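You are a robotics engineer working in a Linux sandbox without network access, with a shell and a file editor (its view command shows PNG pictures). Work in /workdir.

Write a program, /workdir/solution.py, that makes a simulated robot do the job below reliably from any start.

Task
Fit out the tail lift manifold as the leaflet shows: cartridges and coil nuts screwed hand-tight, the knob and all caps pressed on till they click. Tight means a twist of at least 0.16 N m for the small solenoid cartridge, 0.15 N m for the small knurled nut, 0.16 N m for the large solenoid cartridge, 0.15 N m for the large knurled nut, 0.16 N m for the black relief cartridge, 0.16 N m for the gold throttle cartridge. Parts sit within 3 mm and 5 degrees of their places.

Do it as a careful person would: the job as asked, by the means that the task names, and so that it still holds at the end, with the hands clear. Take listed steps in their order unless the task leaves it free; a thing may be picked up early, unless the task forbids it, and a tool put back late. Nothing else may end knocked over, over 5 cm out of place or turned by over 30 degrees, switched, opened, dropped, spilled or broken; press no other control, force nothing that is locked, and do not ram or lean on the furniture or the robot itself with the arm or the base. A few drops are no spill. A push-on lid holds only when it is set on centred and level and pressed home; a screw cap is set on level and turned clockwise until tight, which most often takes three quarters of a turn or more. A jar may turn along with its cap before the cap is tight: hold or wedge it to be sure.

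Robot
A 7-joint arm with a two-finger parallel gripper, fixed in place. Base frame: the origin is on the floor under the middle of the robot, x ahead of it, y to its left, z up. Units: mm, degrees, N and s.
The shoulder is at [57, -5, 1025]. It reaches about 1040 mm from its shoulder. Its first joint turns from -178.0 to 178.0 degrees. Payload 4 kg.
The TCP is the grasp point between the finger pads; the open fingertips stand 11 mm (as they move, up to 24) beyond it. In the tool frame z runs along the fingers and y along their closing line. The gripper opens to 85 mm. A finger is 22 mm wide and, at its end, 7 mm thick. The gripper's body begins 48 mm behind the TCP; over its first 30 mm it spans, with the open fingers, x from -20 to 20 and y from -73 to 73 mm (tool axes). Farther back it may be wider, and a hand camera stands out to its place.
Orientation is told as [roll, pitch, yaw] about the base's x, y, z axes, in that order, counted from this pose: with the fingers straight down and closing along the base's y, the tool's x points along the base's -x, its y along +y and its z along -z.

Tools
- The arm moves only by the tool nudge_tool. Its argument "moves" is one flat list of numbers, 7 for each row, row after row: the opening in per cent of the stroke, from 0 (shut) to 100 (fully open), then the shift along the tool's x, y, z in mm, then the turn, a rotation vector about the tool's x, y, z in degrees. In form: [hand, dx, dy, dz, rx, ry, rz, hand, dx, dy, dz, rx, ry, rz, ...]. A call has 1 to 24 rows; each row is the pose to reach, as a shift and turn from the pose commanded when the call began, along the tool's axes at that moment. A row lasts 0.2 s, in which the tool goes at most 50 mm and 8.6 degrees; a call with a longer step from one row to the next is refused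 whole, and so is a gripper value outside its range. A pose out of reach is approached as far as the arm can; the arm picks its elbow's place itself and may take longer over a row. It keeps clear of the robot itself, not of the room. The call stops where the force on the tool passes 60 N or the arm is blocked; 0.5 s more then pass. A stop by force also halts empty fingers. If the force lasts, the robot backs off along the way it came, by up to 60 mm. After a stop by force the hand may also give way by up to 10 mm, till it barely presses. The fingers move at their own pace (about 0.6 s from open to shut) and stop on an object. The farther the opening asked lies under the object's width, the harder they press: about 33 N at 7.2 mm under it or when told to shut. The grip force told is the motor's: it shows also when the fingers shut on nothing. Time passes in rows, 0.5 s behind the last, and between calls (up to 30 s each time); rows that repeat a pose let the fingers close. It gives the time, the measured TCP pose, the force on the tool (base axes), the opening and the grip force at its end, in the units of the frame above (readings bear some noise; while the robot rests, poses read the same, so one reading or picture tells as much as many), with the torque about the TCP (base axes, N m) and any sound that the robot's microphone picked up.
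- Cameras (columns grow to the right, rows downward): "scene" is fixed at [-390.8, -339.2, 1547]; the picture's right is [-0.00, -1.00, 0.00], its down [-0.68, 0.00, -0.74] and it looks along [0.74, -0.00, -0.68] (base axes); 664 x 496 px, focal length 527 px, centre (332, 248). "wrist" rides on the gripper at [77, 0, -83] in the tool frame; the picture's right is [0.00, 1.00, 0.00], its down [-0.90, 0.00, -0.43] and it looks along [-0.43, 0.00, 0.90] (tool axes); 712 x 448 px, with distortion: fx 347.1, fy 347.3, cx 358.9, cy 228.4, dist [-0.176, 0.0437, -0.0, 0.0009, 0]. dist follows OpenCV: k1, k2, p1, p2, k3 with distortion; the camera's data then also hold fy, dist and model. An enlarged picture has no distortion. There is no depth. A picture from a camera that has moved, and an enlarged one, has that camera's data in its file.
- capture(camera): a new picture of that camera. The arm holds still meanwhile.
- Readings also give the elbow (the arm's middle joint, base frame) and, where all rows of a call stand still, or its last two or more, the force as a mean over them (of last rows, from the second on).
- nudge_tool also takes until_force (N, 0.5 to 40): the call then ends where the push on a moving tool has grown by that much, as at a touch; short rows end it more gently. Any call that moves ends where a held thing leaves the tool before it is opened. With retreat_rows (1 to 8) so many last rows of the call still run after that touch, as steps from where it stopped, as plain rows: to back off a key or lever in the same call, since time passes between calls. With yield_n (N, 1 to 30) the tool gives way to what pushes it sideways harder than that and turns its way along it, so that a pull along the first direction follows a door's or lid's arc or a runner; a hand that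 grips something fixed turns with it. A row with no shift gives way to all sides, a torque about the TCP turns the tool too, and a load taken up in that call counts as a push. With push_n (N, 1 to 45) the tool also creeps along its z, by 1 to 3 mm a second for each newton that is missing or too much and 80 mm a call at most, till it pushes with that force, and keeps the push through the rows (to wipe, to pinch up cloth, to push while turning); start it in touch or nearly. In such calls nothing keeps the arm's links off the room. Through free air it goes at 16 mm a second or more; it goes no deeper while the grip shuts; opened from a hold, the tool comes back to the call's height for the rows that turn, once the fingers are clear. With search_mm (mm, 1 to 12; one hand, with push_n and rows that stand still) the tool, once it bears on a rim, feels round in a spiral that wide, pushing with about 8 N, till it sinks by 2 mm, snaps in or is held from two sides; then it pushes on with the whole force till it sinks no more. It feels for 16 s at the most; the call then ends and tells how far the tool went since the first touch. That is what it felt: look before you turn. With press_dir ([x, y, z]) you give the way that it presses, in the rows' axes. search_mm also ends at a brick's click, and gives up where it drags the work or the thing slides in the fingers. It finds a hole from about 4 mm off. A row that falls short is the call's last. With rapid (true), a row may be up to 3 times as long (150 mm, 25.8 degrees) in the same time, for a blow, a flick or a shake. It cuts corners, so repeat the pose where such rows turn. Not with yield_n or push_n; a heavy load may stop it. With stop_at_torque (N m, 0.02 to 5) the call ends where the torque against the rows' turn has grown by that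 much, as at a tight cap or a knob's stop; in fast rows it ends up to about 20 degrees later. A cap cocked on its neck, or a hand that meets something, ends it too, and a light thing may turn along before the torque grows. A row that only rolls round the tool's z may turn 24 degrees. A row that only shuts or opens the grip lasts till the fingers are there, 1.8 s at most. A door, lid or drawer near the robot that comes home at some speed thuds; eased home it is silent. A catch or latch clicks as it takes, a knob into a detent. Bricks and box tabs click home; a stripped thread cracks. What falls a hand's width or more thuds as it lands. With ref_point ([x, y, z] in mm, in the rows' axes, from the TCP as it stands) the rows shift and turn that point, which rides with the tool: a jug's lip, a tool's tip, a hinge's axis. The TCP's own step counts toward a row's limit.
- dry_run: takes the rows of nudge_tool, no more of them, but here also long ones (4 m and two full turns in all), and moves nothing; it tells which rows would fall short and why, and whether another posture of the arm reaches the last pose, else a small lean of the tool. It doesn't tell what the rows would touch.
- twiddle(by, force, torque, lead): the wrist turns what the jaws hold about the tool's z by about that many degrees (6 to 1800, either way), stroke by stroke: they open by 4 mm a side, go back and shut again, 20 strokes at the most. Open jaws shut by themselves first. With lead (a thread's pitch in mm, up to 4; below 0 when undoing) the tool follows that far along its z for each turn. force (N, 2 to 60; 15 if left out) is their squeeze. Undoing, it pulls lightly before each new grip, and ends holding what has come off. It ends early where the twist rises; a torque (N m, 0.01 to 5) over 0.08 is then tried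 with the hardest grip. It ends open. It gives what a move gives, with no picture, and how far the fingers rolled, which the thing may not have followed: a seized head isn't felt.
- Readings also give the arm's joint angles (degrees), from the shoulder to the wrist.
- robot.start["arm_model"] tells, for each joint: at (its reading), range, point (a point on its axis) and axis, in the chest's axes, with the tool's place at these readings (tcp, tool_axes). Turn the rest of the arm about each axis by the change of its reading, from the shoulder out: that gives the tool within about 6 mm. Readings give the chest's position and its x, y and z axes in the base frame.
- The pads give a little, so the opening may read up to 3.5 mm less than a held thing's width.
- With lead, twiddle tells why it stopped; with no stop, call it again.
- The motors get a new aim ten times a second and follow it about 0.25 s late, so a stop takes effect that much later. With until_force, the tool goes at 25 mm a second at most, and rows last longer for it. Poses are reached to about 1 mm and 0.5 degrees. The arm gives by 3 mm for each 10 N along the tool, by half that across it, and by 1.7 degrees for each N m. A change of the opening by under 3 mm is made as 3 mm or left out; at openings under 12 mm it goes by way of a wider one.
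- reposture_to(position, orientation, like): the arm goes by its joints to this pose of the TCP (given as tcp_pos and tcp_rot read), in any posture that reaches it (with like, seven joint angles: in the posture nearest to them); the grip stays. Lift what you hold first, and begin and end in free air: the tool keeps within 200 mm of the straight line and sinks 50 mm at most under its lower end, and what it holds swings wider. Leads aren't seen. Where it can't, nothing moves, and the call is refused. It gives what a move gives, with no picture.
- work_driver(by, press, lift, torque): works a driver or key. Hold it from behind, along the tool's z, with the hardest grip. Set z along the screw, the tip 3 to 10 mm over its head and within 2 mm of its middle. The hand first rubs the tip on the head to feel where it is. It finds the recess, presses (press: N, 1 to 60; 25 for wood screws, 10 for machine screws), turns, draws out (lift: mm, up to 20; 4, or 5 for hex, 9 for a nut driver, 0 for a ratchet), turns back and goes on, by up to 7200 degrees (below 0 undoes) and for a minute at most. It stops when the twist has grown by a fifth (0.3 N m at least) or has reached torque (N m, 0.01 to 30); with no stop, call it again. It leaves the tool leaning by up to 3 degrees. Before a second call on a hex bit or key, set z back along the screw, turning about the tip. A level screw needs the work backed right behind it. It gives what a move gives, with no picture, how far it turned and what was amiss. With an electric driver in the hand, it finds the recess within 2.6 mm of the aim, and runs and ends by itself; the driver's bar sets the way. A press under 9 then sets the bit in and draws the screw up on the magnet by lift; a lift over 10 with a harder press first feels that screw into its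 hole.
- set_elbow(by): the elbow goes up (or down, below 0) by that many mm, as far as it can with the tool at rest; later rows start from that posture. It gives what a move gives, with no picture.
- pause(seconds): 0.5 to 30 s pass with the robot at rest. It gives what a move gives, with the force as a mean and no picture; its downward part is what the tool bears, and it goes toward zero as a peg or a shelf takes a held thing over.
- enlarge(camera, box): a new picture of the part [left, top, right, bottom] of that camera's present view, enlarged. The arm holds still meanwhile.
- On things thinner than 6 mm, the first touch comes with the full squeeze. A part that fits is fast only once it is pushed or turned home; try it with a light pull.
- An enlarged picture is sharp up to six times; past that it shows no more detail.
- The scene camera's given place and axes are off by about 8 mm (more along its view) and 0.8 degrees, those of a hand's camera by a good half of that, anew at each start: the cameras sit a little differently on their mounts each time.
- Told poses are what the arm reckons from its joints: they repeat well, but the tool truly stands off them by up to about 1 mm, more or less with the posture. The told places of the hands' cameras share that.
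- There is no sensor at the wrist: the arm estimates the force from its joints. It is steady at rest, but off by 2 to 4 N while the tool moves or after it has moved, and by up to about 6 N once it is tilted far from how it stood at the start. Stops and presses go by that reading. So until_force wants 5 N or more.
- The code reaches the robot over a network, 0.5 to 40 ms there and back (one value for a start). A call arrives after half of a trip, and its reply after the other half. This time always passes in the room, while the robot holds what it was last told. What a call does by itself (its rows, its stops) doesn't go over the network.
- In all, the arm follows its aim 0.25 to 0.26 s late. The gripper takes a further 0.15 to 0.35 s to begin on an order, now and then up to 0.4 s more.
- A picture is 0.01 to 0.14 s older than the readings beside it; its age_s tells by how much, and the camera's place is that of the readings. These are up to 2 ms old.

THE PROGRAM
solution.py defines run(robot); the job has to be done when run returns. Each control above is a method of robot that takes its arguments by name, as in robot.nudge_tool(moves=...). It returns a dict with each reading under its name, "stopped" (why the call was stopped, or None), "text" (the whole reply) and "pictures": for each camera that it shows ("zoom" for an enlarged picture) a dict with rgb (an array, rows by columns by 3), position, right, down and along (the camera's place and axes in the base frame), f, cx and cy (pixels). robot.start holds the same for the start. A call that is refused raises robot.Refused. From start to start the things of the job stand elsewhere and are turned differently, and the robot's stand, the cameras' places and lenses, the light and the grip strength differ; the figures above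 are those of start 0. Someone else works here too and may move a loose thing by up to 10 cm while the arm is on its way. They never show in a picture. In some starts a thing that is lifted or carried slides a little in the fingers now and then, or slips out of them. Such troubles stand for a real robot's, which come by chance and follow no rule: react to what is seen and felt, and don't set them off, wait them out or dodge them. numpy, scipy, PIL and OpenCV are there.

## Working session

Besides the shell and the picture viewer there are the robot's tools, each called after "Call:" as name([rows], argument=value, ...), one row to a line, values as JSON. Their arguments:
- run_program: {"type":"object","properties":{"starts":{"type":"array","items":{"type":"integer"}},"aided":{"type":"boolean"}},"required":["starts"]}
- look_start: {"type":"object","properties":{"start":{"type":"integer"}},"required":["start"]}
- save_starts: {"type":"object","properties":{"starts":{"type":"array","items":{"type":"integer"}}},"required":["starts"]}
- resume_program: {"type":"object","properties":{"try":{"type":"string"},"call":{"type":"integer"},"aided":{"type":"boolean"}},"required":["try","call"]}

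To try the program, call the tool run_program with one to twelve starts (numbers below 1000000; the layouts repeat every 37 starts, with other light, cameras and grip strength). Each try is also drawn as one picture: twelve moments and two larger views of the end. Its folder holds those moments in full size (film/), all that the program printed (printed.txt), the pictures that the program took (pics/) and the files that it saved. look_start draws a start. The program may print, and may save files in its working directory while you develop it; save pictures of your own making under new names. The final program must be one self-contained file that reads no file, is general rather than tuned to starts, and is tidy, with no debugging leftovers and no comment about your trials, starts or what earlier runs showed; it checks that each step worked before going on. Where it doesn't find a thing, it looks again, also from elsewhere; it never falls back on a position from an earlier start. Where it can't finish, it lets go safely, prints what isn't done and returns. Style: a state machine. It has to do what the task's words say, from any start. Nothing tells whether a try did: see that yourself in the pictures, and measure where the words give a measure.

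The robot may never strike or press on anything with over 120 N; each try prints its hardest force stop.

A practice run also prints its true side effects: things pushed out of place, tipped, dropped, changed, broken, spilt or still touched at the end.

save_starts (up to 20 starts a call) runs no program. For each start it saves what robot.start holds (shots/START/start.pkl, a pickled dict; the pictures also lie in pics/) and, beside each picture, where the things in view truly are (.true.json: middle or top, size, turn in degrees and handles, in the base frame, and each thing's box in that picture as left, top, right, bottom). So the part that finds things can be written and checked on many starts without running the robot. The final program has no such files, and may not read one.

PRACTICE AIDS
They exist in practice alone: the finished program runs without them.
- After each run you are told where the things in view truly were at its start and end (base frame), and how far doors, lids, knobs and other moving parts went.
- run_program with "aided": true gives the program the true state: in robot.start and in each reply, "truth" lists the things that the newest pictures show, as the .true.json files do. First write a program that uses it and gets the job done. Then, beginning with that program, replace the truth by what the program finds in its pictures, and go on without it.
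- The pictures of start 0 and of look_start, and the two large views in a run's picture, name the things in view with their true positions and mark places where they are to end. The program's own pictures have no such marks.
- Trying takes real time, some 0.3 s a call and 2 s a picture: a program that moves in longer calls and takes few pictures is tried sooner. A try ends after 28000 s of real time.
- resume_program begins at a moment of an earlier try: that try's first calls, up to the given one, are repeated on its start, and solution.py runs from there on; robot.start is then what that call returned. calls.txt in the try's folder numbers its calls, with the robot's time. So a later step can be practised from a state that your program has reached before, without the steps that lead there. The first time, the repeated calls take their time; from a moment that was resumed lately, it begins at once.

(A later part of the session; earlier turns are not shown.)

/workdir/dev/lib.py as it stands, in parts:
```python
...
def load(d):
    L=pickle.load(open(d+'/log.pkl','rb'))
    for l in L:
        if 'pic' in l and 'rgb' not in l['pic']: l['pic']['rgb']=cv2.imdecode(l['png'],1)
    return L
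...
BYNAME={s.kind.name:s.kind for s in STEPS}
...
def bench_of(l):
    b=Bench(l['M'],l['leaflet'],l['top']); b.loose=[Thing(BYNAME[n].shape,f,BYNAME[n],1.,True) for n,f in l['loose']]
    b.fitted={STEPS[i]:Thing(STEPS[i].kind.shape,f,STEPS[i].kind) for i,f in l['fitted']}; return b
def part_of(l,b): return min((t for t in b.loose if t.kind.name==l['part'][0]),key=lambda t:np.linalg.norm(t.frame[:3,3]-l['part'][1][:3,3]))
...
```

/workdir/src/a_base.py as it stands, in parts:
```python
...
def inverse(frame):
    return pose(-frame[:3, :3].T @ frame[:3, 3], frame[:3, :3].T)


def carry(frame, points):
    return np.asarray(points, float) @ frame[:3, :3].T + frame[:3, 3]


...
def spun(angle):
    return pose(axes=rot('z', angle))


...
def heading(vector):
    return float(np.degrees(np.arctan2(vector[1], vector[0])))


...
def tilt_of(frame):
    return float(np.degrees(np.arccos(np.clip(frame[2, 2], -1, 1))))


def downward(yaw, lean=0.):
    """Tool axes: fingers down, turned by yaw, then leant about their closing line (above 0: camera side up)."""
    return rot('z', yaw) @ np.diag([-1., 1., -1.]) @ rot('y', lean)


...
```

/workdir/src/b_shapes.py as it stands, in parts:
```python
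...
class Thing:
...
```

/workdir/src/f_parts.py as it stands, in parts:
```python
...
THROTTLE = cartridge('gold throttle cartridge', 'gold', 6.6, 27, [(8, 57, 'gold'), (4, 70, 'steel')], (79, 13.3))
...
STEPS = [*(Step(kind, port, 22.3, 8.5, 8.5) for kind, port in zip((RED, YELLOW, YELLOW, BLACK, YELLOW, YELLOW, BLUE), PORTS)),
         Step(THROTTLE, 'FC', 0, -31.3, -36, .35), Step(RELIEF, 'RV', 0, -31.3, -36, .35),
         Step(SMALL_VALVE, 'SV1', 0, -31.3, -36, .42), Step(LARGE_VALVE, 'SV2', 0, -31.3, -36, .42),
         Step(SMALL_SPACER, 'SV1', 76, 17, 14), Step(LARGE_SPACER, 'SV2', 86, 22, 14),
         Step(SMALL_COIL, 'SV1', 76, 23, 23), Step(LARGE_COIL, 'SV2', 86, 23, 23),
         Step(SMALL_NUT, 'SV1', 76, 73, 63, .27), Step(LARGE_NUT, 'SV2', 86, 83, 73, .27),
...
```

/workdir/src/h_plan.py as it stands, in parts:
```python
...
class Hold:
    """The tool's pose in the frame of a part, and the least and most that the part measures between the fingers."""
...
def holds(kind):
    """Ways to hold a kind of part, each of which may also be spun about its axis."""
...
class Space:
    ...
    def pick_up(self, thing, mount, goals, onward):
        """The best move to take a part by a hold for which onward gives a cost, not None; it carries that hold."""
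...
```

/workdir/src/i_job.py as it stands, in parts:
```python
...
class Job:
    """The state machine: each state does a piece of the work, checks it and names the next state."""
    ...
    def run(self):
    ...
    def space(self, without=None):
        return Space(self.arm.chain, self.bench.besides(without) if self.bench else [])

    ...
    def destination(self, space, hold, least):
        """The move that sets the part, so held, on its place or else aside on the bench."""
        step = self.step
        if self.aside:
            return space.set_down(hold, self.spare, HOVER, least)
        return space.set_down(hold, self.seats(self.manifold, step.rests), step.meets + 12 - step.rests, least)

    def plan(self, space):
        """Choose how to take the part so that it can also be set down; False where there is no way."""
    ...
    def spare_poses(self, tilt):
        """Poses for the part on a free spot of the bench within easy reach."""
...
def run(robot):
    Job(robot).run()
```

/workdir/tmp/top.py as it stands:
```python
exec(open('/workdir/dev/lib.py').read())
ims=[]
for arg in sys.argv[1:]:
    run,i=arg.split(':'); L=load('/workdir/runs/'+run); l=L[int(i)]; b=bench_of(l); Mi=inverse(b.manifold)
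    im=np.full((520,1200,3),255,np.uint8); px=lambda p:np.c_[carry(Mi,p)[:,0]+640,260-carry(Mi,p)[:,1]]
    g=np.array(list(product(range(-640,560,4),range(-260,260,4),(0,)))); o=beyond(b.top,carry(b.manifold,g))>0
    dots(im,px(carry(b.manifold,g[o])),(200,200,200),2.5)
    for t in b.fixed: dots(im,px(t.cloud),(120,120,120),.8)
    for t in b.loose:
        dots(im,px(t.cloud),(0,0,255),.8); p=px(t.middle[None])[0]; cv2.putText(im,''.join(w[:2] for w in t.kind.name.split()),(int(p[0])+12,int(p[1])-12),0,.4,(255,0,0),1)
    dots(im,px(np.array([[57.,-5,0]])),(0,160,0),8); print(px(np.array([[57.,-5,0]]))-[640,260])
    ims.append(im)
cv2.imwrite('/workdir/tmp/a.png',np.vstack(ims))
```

View /workdir/tmp/a.png

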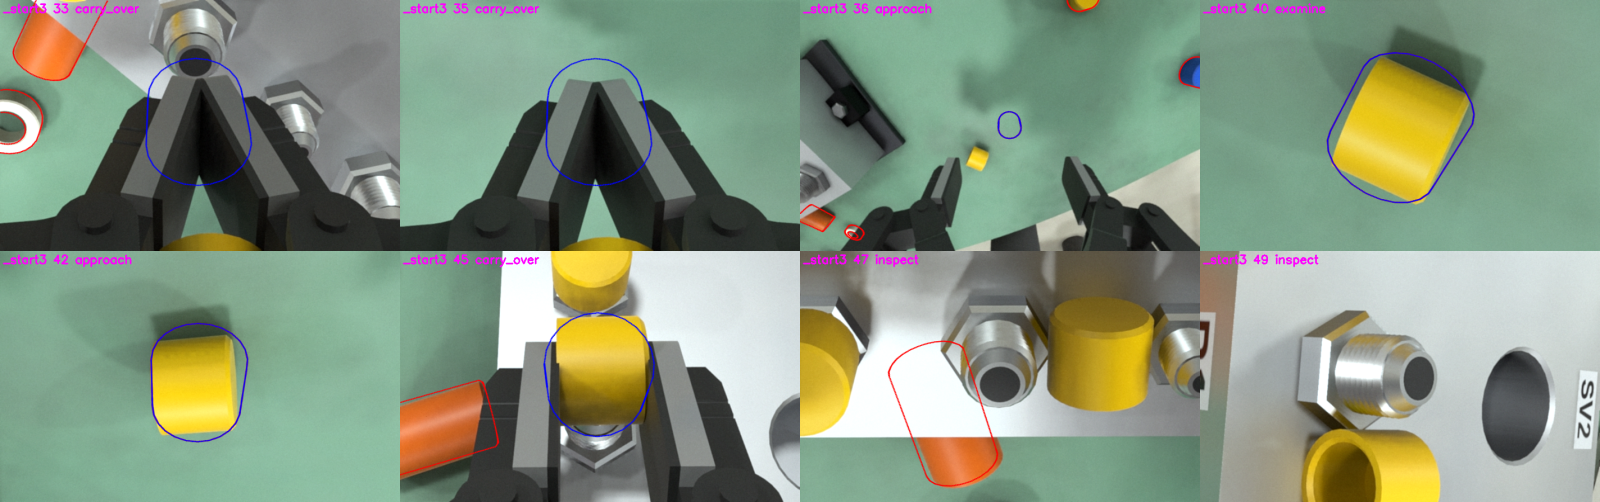

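```bash
cd /workdir && export OMP_NUM_THREADS=1 OPENBLAS_NUM_THREADS=1; cat >> dev/lib.py <<'E'
class Rb: pass
def job_of(run,i,L=None):
    L=L or load('/workdir/runs/'+run); l=L[i]; r=Rb(); r.start=pickle.load(open('/workdir/shots/%d/start.pkl'%(int(run.split('start')[1])%37),'rb')); J=Job(r)
    J.manifold,J.fix,J.gains,J.bench=l['M'],l['fix'],l['gains'],bench_of(l); J.todo=STEPS[l['step']:]
    J.arm.reply=dict(r.start,tcp_pos=l['tcp'][:3,3],tcp_rot=Rotation.from_matrix(l['tcp'][:3,:3]@downward(0)).as_euler('xyz',degrees=True),width=l['width']); J.arm.reply['joint angles']=l['joints']; J.arm.aim=l['tcp']
    if l['part']:
        k=BYNAME[l['part'][0]]; J.part=Thing(k.shape,l['part'][1],k) if l['held'] or not any(t.kind is k for t in J.bench.loose) else part_of(l,J.bench)
    if l['held']: J.held=True; J.hold=Hold(l['hold'],l['width'],l['width'])
    return J
E
cat > tmp/d1.py <<'E'
exec(open('/workdir/dev/lib.py').read())
L=load('/workdir/runs/020_start5'); idx=[i for i,l in enumerate(L) if l['tag']=='shove']; print(idx)
for i in idx[::4]:
    J=job_of('020_start5',i,L); p=J.part; S=J.space(); Mi=inverse(J.manifold)
    print(i,carry(Mi,p.middle),heading((Mi@p.frame)[:3,2]),tilt_of(p.frame),'dist',np.linalg.norm((p.middle-J.arm.chain.shoulder)[:2]))
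    m=S.pick_up(p,J.mount,[p.frame@spun(s) for s in range(0,360,15)],lambda w,h:0); print(' any pick',m and (m.cost,180-tilt_of(m.tool),180-tilt_of(m.hold.tool)))
    J.aside=True; J.spare=J.spare_poses(90); print(' spare',carry(Mi,J.spare[0][:3,3]),len(J.spare),J.plan(S), m and J.destination(J.space(without=p),m.hold,1.5))
J.aside=False; after=J.space(without=p); print('dest ok leans',sorted({round(180-tilt_of(w.tool)) for w in holds(THROTTLE) if 20<180-tilt_of(w.tool)<65 and J.destination(after,w,1.5)}))
E
python tmp/d1.py; python tmp/top.py 020_start5:66 020_start3:150
```

```text
[64, 65, 66, 67, 68, 69, 70, 71, 72, 73, 74, 75, 76, 77, 78, 79, 80, 81, 82, 83, 84, 85, 86, 87, 88]
64 [ 52.25  79.45 -54.98] 168.33678168331875 79.70286922640581 dist 662.9532353356033
 any pick None
 spare [ 343.54 -185.02  -61.38] 84 False None
68 [ 14.69  79.14 -54.48] 162.4054936765077 90.42578888026965 dist 654.5224974532307
 any pick None
 spare [ 343.54 -185.02  -61.38] 84 False None
72 [-42.98  86.52 -54.97] 160.60604022846417 79.79010251039946 dist 653.4550141795424
 any pick None
 spare [ 343.54 -185.02  -61.38] 84 False None
76 [-86.95  79.53 -54.85] 158.25266342215087 79.84816511112064 dist 643.5006313144389
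 any pick None
 spare [ 343.54 -185.02  -61.38] 84 False None
80 [-10.67 111.42 -54.87] 160.31746222306484 78.55092815006455 dist 682.1376674263028
 any pick None
 spare [ 343.54 -185.02  -61.38] 84 False None
84 [-65.62 106.78 -55.02] 135.40568868255426 79.13569201340607 dist 671.7702739221146
 any pick (np.float64(33.43908034688925), 4.135692013797524, 75.00000000003395)
 spare [ 343.54 -185.02  -61.38] 84 True Move(tool=array([[  -1.  ,    0.03,    0.07,   23.67],
       [   0.03,    1.  ,   -0.  , -593.56],
       [  -0.07,    0.  ,   -1.  ,  775.16],
       [   0.  ,    0.  ,    0.  ,    1.  ]]), opening=41.185, cost=np.float64(2.805096996892011), hold=None)
88 [-68.26  89.08 -54.95] 143.79889923133993 78.64013262759308 dist 653.9469180872019
 any pick None
 spare [ 343.54 -185.02  -61.38] 84 False None
dest ok leans [22, 30, 38, 45, 52, 60]
[[-107.17  566.  ]]
[[ -6.44 566.58]]
```

View /workdir/tmp/a.png

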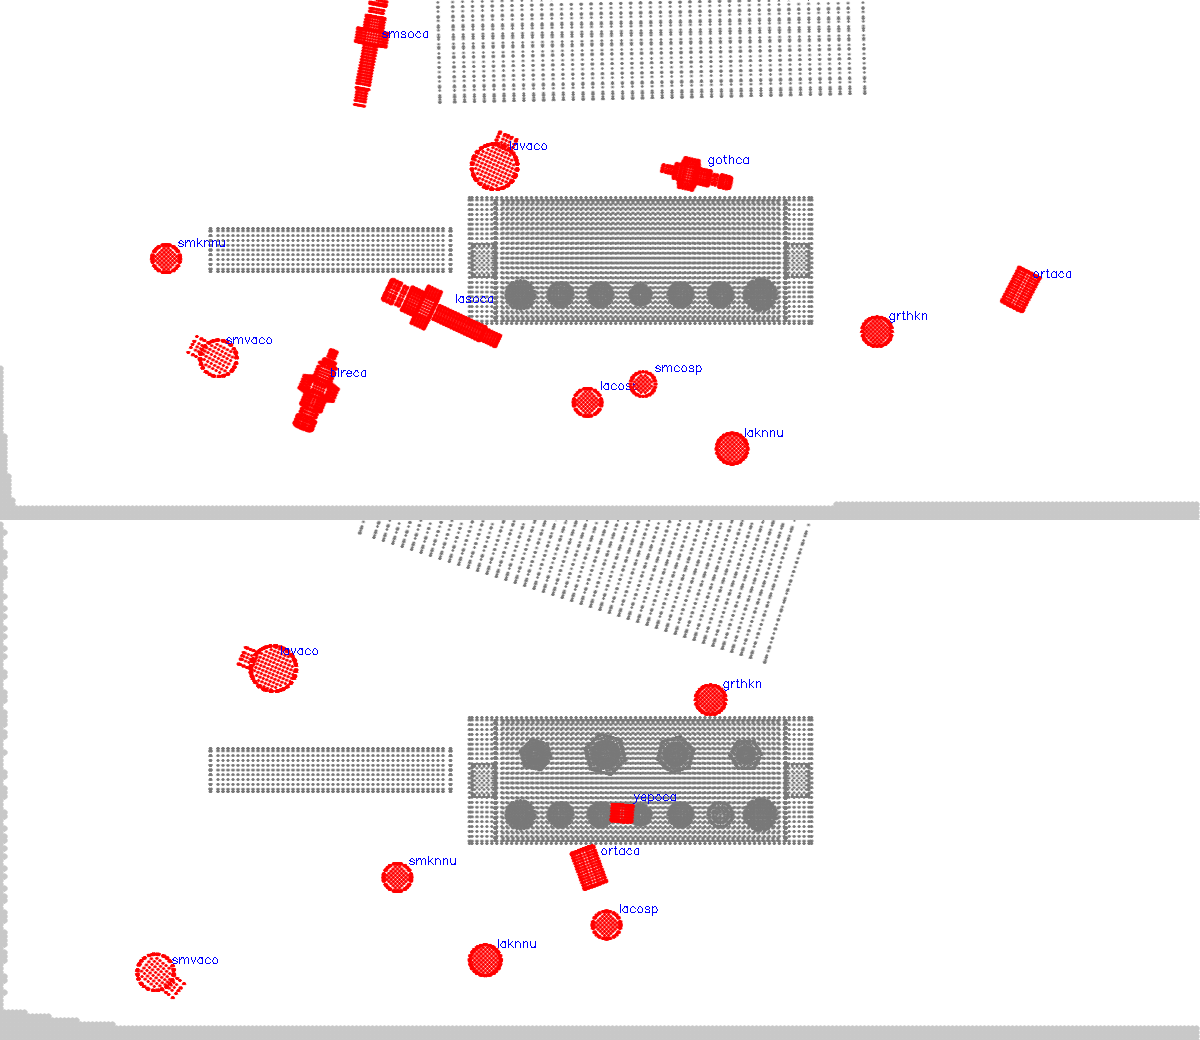

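```bash
cd /workdir && wc -l src/*.py && cat src/a_base.py src/b_shapes.py src/c_view.py
```

```text
    89 src/a_base.py
   176 src/b_shapes.py
   148 src/c_view.py
   223 src/d_arm.py
    98 src/e_bench.py
   127 src/f_parts.py
   332 src/g_find.py
   307 src/h_plan.py
   662 src/i_job.py
  2162 total
"""Fit out the tail lift manifold in the order of its leaflet.

Lengths are in mm, angles in degrees, forces in N and torques in N m.  A pose is a 4 x 4 matrix in the base
frame.  A part's own frame has z along its axis and its origin at the end that goes on first.  The manifold's
frame lies in the middle of its top face, x from port P to port T and y towards the leaflet.
"""
from dataclasses import dataclass
from functools import cached_property, lru_cache
from itertools import product

import cv2
import numpy as np
from scipy.ndimage import gaussian_filter1d
from scipy.optimize import linear_sum_assignment
from scipy.sparse import coo_matrix
from scipy.sparse.csgraph import dijkstra
from scipy.spatial import ConvexHull, cKDTree
from scipy.spatial.transform import Rotation

UP = np.array([0., 0., 1.])


class Fault(Exception):
    """A piece of the work did not come off."""


# ---------------------------------------------------------------- poses

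def rot(axis, angle):
    return Rotation.from_euler(axis, angle, degrees=True).as_matrix()


def pose(position=(0, 0, 0), axes=np.eye(3)):
    out = np.eye(4)
    out[:3, :3], out[:3, 3] = axes, position
    return out


def twist(six):
    """The pose for a shift and a rotation vector."""
    return pose(six[:3], Rotation.from_rotvec(six[3:6], degrees=True).as_matrix())


def untwist(frame):
    return np.r_[frame[:3, 3], Rotation.from_matrix(frame[:3, :3]).as_rotvec(degrees=True)]


def inverse(frame):
    return pose(-frame[:3, :3].T @ frame[:3, 3], frame[:3, :3].T)


def carry(frame, points):
    return np.asarray(points, float) @ frame[:3, :3].T + frame[:3, 3]


def shifted(frame, shift):
    return pose(frame[:3, 3] + shift, frame[:3, :3])


def spun(angle):
    return pose(axes=rot('z', angle))


def unit(vector):
    return vector / (np.linalg.norm(vector, axis=-1, keepdims=True) + 1e-12)


def heading(vector):
    return float(np.degrees(np.arctan2(vector[1], vector[0])))


def wrap(angle):
    return (angle + 180) % 360 - 180


def tilt_of(frame):
    return float(np.degrees(np.arccos(np.clip(frame[2, 2], -1, 1))))


def downward(yaw, lean=0.):
    """Tool axes: fingers down, turned by yaw, then leant about their closing line (above 0: camera side up)."""
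    return rot('z', yaw) @ np.diag([-1., 1., -1.]) @ rot('y', lean)


def circle(radius, z=0., count=24, centre=(0, 0)):
    angle = np.linspace(0, 2 * np.pi, count, endpoint=False)
    return np.c_[centre[0] + radius * np.cos(angle), centre[1] + radius * np.sin(angle), np.full(count, float(z))]



# ---------------------------------------------------------------- shapes

class Solid:
    """A convex piece of one colour, spanned by rings of corners that lie one above the other."""

    def __init__(self, rings, colour):
        rings = np.array(rings, float)
        levels, count = rings.shape[:2]
        nexts = np.roll(rings, -1, 1)
        self.colour, self.corners = colour, rings.reshape(-1, 3)
        self.quads = np.stack([rings[:-1], nexts[:-1], nexts[1:], rings[1:]], 2).reshape(-1, 4, 3)
        sides = unit(np.cross(self.quads[:, 1] - self.quads[:, 0], self.quads[:, 3] - self.quads[:, 0]))
        self.ends = rings[[0, -1]]
        self.normals = np.r_[sides, [-UP, UP]]
        self.offsets = (self.normals * np.r_[self.quads[:, 0], self.ends[:, 0]]).sum(1)
        side = np.arange(len(sides)).reshape(levels - 1, count)
        bands = np.r_[[[len(sides)] * count], side, [[len(sides) + 1] * count]]
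        self.edges = np.r_[np.stack([rings, nexts], 2).reshape(-1, 2, 3), self.quads[:, [0, 3]]]
        self.faces = np.r_[np.stack([bands[:-1], bands[1:]], 2).reshape(-1, 2),
                           np.c_[side.ravel(), np.roll(side, 1, 1).ravel()]]
        self.sharp = np.full(len(self.edges), count <= 6)

    def entry(self, eye, rays):
        """After how many of its lengths each ray from the eye enters it; infinite where it misses."""
        gap = np.float32(self.offsets - self.normals @ eye)
        if gap.min() >= 0:
            return np.zeros(rays.shape[:-1], np.float32)
        planes, flat = np.float32(self.normals) / np.where(abs(gap) < 1e-4, 1e-4, gap)[:, None], np.float32(rays.reshape(-1, 3).T)
        enter, leave = (planes[gap <= -1e-4] @ flat).min(0, initial=1e3), (planes[gap > -1e-4] @ flat).max(0, initial=1e-9)
        return np.where(enter > leave, 1 / np.maximum(enter, 1e-9), np.inf).reshape(rays.shape[:-1])

    def holds(self, points, margin=0.):
        return (points @ self.normals.T - self.offsets).max(1) < margin

    def skin(self, spacing):
        """Points spread over the faces, each with its normal times its share of the area."""
        points, normals = [], []
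        for (a, b, c, d), normal in zip(self.quads, self.normals):
            along, up = np.linalg.norm(b - a), np.linalg.norm(d - a)
            u, v = (m.reshape(-1, 1) for m in np.meshgrid(middles(along, spacing), middles(up, spacing)))
            points.append((a + (b - a) * u) * (1 - v) + (d + (c - d) * u) * v)
            normals.append(np.tile(normal * along * up / len(u), (len(u), 1)))
        for ring, normal in zip(self.ends, self.normals[-2:]):
            low, size = ring.min(0), np.ptp(ring, axis=0)
            u, v = (m.ravel() for m in np.meshgrid(middles(size[0], spacing), middles(size[1], spacing)))
            grid = low + np.c_[u, v, u] * size
            points.append(grid[self.holds(grid, .01)])
            normals.append(np.tile(normal * size[0] * size[1] / len(u), (len(points[-1]), 1)))
        return np.concatenate(points), np.concatenate(normals)


def middles(length, spacing):
    count = max(int(np.ceil(length / spacing)), 1)
    return (np.arange(count) + .5) / count


def strung(edges, spacing):
    """Points spread along these edges, each with the number of its edge."""
    counts = np.ceil(np.linalg.norm(edges[:, 1] - edges[:, 0], axis=1) / spacing).astype(int)
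    edge = np.repeat(np.arange(len(edges)), counts)
    shares = (np.arange(len(edge)) - (np.cumsum(counts) - counts)[edge] + .5) / counts[edge]
    return edges[edge, 0] + (edges[edge, 1] - edges[edge, 0]) * shares[:, None], edge


def rod(radius, low, high, colour, bevels=(0, 0), centre=(0, 0)):
    profile = [(radius - bevels[0], low)] * bool(bevels[0]) + [(radius, low + bevels[0]), (radius, high - bevels[1])]
    profile += [(radius - bevels[1], high)] * bool(bevels[1])
    return Solid([circle(r * 1.005, z, 24, centre) for r, z in profile], colour)


def hexagon(flats, low, high, colour):
    return Solid([circle(flats / 3 ** .5, z, 6) @ rot('z', 30) for z in (low, high)], colour)


def box(xs, ys, zs, colour):
    return Solid([[(xs[0], ys[0], z), (xs[1], ys[0], z), (xs[1], ys[1], z), (xs[0], ys[1], z)] for z in zs], colour)


class Shape:
    """Solids that belong together, and holes in their level faces as (x, y, z, radius, +1 for a top face)."""

    def __init__(self, solids, holes=(), spacing=4.):
        self.solids, self.holes, self.spacing = solids, holes, spacing
        self.corners = np.concatenate([s.corners for s in solids])
        self.middle = (self.corners.min(0) + self.corners.max(0)) / 2
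        self.radius = np.linalg.norm(self.corners - self.middle, axis=1).max()

    @cached_property
    def skin(self):
        """Points of the outer surface, their normals scaled by area, and their colours."""
        points, normals, colours = [], [], []
        for solid in self.solids:
            spots, facing = solid.skin(self.spacing)
            inner = np.any([s.holds(spots + .05 * unit(facing)) for s in self.solids], 0)
            points.append(spots[~inner])
            normals.append(facing[~inner])
            colours += [solid.colour] * int((~inner).sum())
        return np.concatenate(points), np.concatenate(normals), np.array(colours)

    @cached_property
    def patches(self):
        """A thinned skin without the holes, enough to tell it by its colours."""
        points, normals, colours = self.skin
        keep = np.ones(len(points), bool)
        for x, y, z, radius, _ in self.holes:
            keep &= np.linalg.norm(points - (x, y, z), axis=1) > radius + .5
        picks = np.random.default_rng(0).permutation(np.flatnonzero(keep))[:360]
        return points[picks], normals[picks] * keep.sum() / len(picks), colours[picks]

    @cached_property
    def cloud(self):
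        """Points of the surface and of its edges, no denser than needed to keep clear of it."""
        along, _ = strung(np.concatenate([s.edges for s in self.solids]), self.spacing)
        points = np.concatenate([self.corners, along, self.skin[0]])
        return points[np.unique(np.rint(points / (.7 * self.spacing)), axis=0, return_index=True)[1]]

    def hides(self, frame, eye, points):
        eye, points = carry(inverse(frame), eye), carry(inverse(frame), points)
        hidden = np.zeros(len(points), bool)
        near = np.linalg.norm(np.cross(unit(points - eye), self.middle - eye), axis=1) < self.radius
        if near.any():
            until = 1 - .8 / np.linalg.norm(points[near] - eye, axis=1)
            hidden[near] = np.any([s.entry(eye, points[near] - eye) < until for s in self.solids], 0)
        return hidden

    def outline(self, eye, spacing):
        """Points on the edges that an eye in its own frame sees, with each edge's direction."""
        points, ways = [], []
        for solid in self.solids:
            facing = (solid.normals @ eye > solid.offsets)[solid.faces]
            rim = facing[:, 0] != facing[:, 1]
            chosen = np.flatnonzero(rim | solid.sharp & facing.all(1))
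            spots, edge = strung(solid.edges[chosen], spacing)
            beside = spots + .3 * unit(solid.normals[solid.faces[chosen[edge]]].sum(1))
            merged = np.zeros(len(spots), bool)
            for other in self.solids:
                if other is not solid and other.colour == solid.colour:
                    merged |= rim[chosen[edge]] & np.isfinite(other.entry(eye, beside - eye))
            points.append(spots[~merged])
            ways.append(unit(np.diff(solid.edges[chosen[edge[~merged]]], axis=1)[:, 0]))
        for x, y, z, radius, side in self.holes:
            if (eye[2] - z) * side > .35 * np.linalg.norm(eye - (x, y, z)):
                ring = circle(radius, z, max(8, int(6.3 * radius / spacing)), (x, y))
                points.append(ring)
                ways.append(unit(np.cross(UP, ring - (x, y, z))))
        points, ways = np.concatenate(points), np.concatenate(ways)
        seen = ~self.hides(np.eye(4), eye, points)
        return points[seen], ways[seen]


@dataclass(eq=False)
class Thing:
    shape: Shape
    frame: np.ndarray
    kind: 'Kind' = None
    share: float = 1.
    sure: bool = False

    @property
    def middle(self):
        return carry(self.frame, self.shape.middle)

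    @property
    def cloud(self):
        return carry(self.frame, self.shape.cloud)

    @property
    def bottom(self):
        return carry(self.frame, self.shape.corners)[:, 2].min()

    @property
    def lying(self):
        return 45 < tilt_of(self.frame) < 135


# ---------------------------------------------------------------- pictures

class View:
    """One picture with its camera; fix is the camera's true pose in the frame of its told pose."""

    def __init__(self, picture, fix=np.eye(4), gains=np.ones(3), blockers=()):
        self.rgb = np.asarray(picture['rgb'], np.float32) * np.float32(gains)
        self.picture, self.blockers = picture, list(blockers)
        self.size = np.array(self.rgb.shape[1::-1])
        axes = np.array([picture['right'], picture['down'], picture['along']], float).T
        self.told = pose(picture['position'], Rotation.from_matrix(axes).as_matrix())
        self.frame = self.told @ fix
        self.focal = np.array([picture['f'], picture.get('fy', picture['f'])], float)
        self.centre = np.array([picture['cx'], picture['cy']], float)
        self.dist = np.array(picture.get('dist', np.zeros(5)), float)

    @property
    def eye(self):
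        return self.frame[:3, 3]

    def corrected(self, fix, gains):
        return View(self.picture, fix, gains, self.blockers)

    def project(self, points, frame=None):
        local = carry(inverse(self.frame if frame is None else frame), points)
        flat = np.clip(local[..., :2] / np.maximum(local[..., 2:], 1.), -1.9, 1.9)
        if self.dist.any():
            k1, k2, p1, p2, _ = self.dist
            x, y, r2 = flat[..., 0], flat[..., 1], (flat ** 2).sum(-1)
            gain = 1 + k1 * r2 + k2 * r2 * r2
            flat = np.stack([x * gain + 2 * p1 * x * y + p2 * (r2 + 2 * x * x),
                             y * gain + 2 * p2 * x * y + p1 * (r2 + 2 * y * y)], -1)
        return flat * self.focal + self.centre

    def rays(self, pixels):
        flat = (np.atleast_2d(pixels) - self.centre) / self.focal
        if self.dist.any():
            flat = cv2.undistortPointsIter(flat[:, None], np.eye(3), self.dist, None, None, (3, 30, 1e-8))[:, 0]
        return np.c_[flat, np.ones(len(flat))] @ self.frame[:3, :3].T

    def on_level(self, pixels, z):
        rays = self.rays(pixels)
        return self.eye + rays * (z - self.eye[2]) / np.minimum(rays[:, 2:], -1e-3)

    def scale(self, point):
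        """Pixels for each mm at that point."""
        return self.focal[0] / max((point - self.eye) @ self.frame[:3, 2], 1.)

    def contains(self, pixels, border=1.):
        return ((pixels >= border) & (pixels <= self.size - 1 - border)).all(-1)

    def shows(self, points, others=()):
        """Which points lie in the picture with nothing known in front of them."""
        seen = self.contains(self.project(points), 3)
        for thing in (*self.blockers, *others):
            if seen.any():
                seen[seen] = ~thing.shape.hides(thing.frame, self.eye, points[seen])
        return seen

    def plan(self, frame, xs, ys):
        """The picture laid on the x-y plane of a frame, and the mask of what it covers."""
        x, y = np.meshgrid(xs, ys)
        pixels = self.project(carry(frame, np.stack([x, y, 0 * x], -1)))
        return sample(self.rgb, pixels), self.contains(pixels)


def sample(image, pixels):
    pixels = np.asarray(pixels, np.float32)
    return cv2.remap(image, pixels[..., 0], pixels[..., 1], cv2.INTER_LINEAR, borderMode=cv2.BORDER_REPLICATE)


def greenness(rgb):
    return np.log((rgb[..., 1] + 12) / np.sqrt((rgb[..., 0] + 12) * (rgb[..., 2] + 12)))


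class Edges:
    """The edges that a picture shows within reach of a thing's outline."""

    def __init__(self, view, thing, reach, others=()):
        self.view, self.scale = view, view.scale(thing.middle)
        spacing = max(thing.shape.radius / 28, 2 / self.scale)
        points, ways = thing.shape.outline(carry(inverse(thing.frame), view.eye), spacing)
        pixels = view.project(carry(thing.frame, points))
        along = view.project(carry(thing.frame, points + .1 * ways)) - pixels
        seen = view.shows(carry(thing.frame, points), others) & (np.linalg.norm(along, axis=1) > .02 * self.scale)
        self.count = int(seen.sum())
        self.rims = max((np.hypot(*points[seen, :2].T) < np.hypot(*points[:, :2].T).max() - 2).sum(), 10)
        points, pixels, along = points[seen], pixels[seen], unit(along[seen])
        across = along[:, ::-1] * (1, -1)
        blur = max(.7, .12 * self.scale)
        limit, step = max(reach * self.scale, 1.5), blur / 2
        offsets = np.arange(-limit - 3 * blur, limit + 3 * blur, step)
        found, strong = np.zeros(len(points)), np.zeros(len(points), bool)
        if len(points):
            lines = pixels[:, None] + offsets[:, None] * across[:, None]
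            colours = np.mean([sample(view.rgb, lines + side * blur * along[:, None]) for side in (-1.3, 0, 1.3)], 0)
            slope = gaussian_filter1d(colours, 2, axis=1, order=1) * 5
            light = slope.mean(2, keepdims=True)
            force = np.sqrt(light[..., 0] ** 2 + 4 * ((slope - light) ** 2).sum(2)) / (colours.mean((1, 2))[:, None] + 40)
            peaks = (force >= np.roll(force, 1, 1)) & (force > np.roll(force, -1, 1)) & (abs(offsets) < limit)
            best = (peaks * np.minimum(force, .3 + .3 * force) * np.exp(-.7 * (offsets / limit) ** 2)).argmax(1)
            before, peak, after = (force[np.arange(len(best)), best + side] for side in (-1, 0, 1))
            found = offsets[best] + step * (after - before) / np.maximum(4 * peak - 2 * before - 2 * after, 1e-6)
            strong = (best > 0) & (peak > .06)
        self.points, self.across = points[strong], across[strong]
        self.pixels = (pixels + found[:, None] * across)[strong]

    def errors(self, frame, camera=None):
        """How far, in mm, each edge lies off the outline of the thing in that pose."""
        return ((self.view.project(carry(frame, self.points), camera) - self.pixels) * self.across).sum(1) / self.scale

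    def matches(self, frame):
        return int((abs(self.errors(frame)) < max(.5, .9 / self.scale)).sum())


def descend(errors, spreads, noise, start=None, steps=4):
    """The values, each expected within its spread of zero, that make most of the errors small."""
    spreads = np.array(spreads, float)
    free = np.flatnonzero(spreads)
    values = np.zeros(len(spreads)) if start is None else start.copy()
    for _ in range(steps):
        error = errors(values)
        slope = np.array([errors(values + .01 * np.eye(len(values))[index]) - error for index in free]).T / .01
        scale = max(noise, 1.2 * np.median(abs(error))) if len(error) else noise
        weighted = slope.T / (scale ** 2 + error ** 2) / 4
        values[free] -= np.linalg.solve(weighted @ slope + np.diag(spreads[free] ** -2.),
                                        weighted @ error + values[free] / spreads[free] ** 2)
    return values


def fit(thing, views, spreads, reaches, others=(), pivot=None):
    """Lay a thing's outline on the pictures' edges; it shifts and turns in the pivot's axes, as far as the spreads let it.

    Gives the fitted thing and the share of its visible outline that the pictures bear out."""
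    pivot = pose(thing.middle) if pivot is None else pivot
    within, values = inverse(pivot) @ thing.frame, np.zeros(6)
    for reach in reaches:
        found = [Edges(view, Thing(thing.shape, pivot @ twist(values) @ within), reach, others) for view in views]
        values = descend(lambda six: np.concatenate([edges.errors(pivot @ twist(six) @ within) for edges in found]),
                         spreads, .15, values)
    frame = pivot @ twist(values) @ within
    matches = sum(edges.matches(frame) for edges in found)
    return Thing(thing.shape, frame, thing.kind), matches / max(sum(edges.count for edges in found), 20)


def support(thing, views, others):
    """How many points of a thing's outline the pictures bear out, less half of those that they do not."""
    return sum(3 * edges.matches(thing.frame) - edges.count for edges in (Edges(view, thing, 1, others) for view in views)) / 2
```

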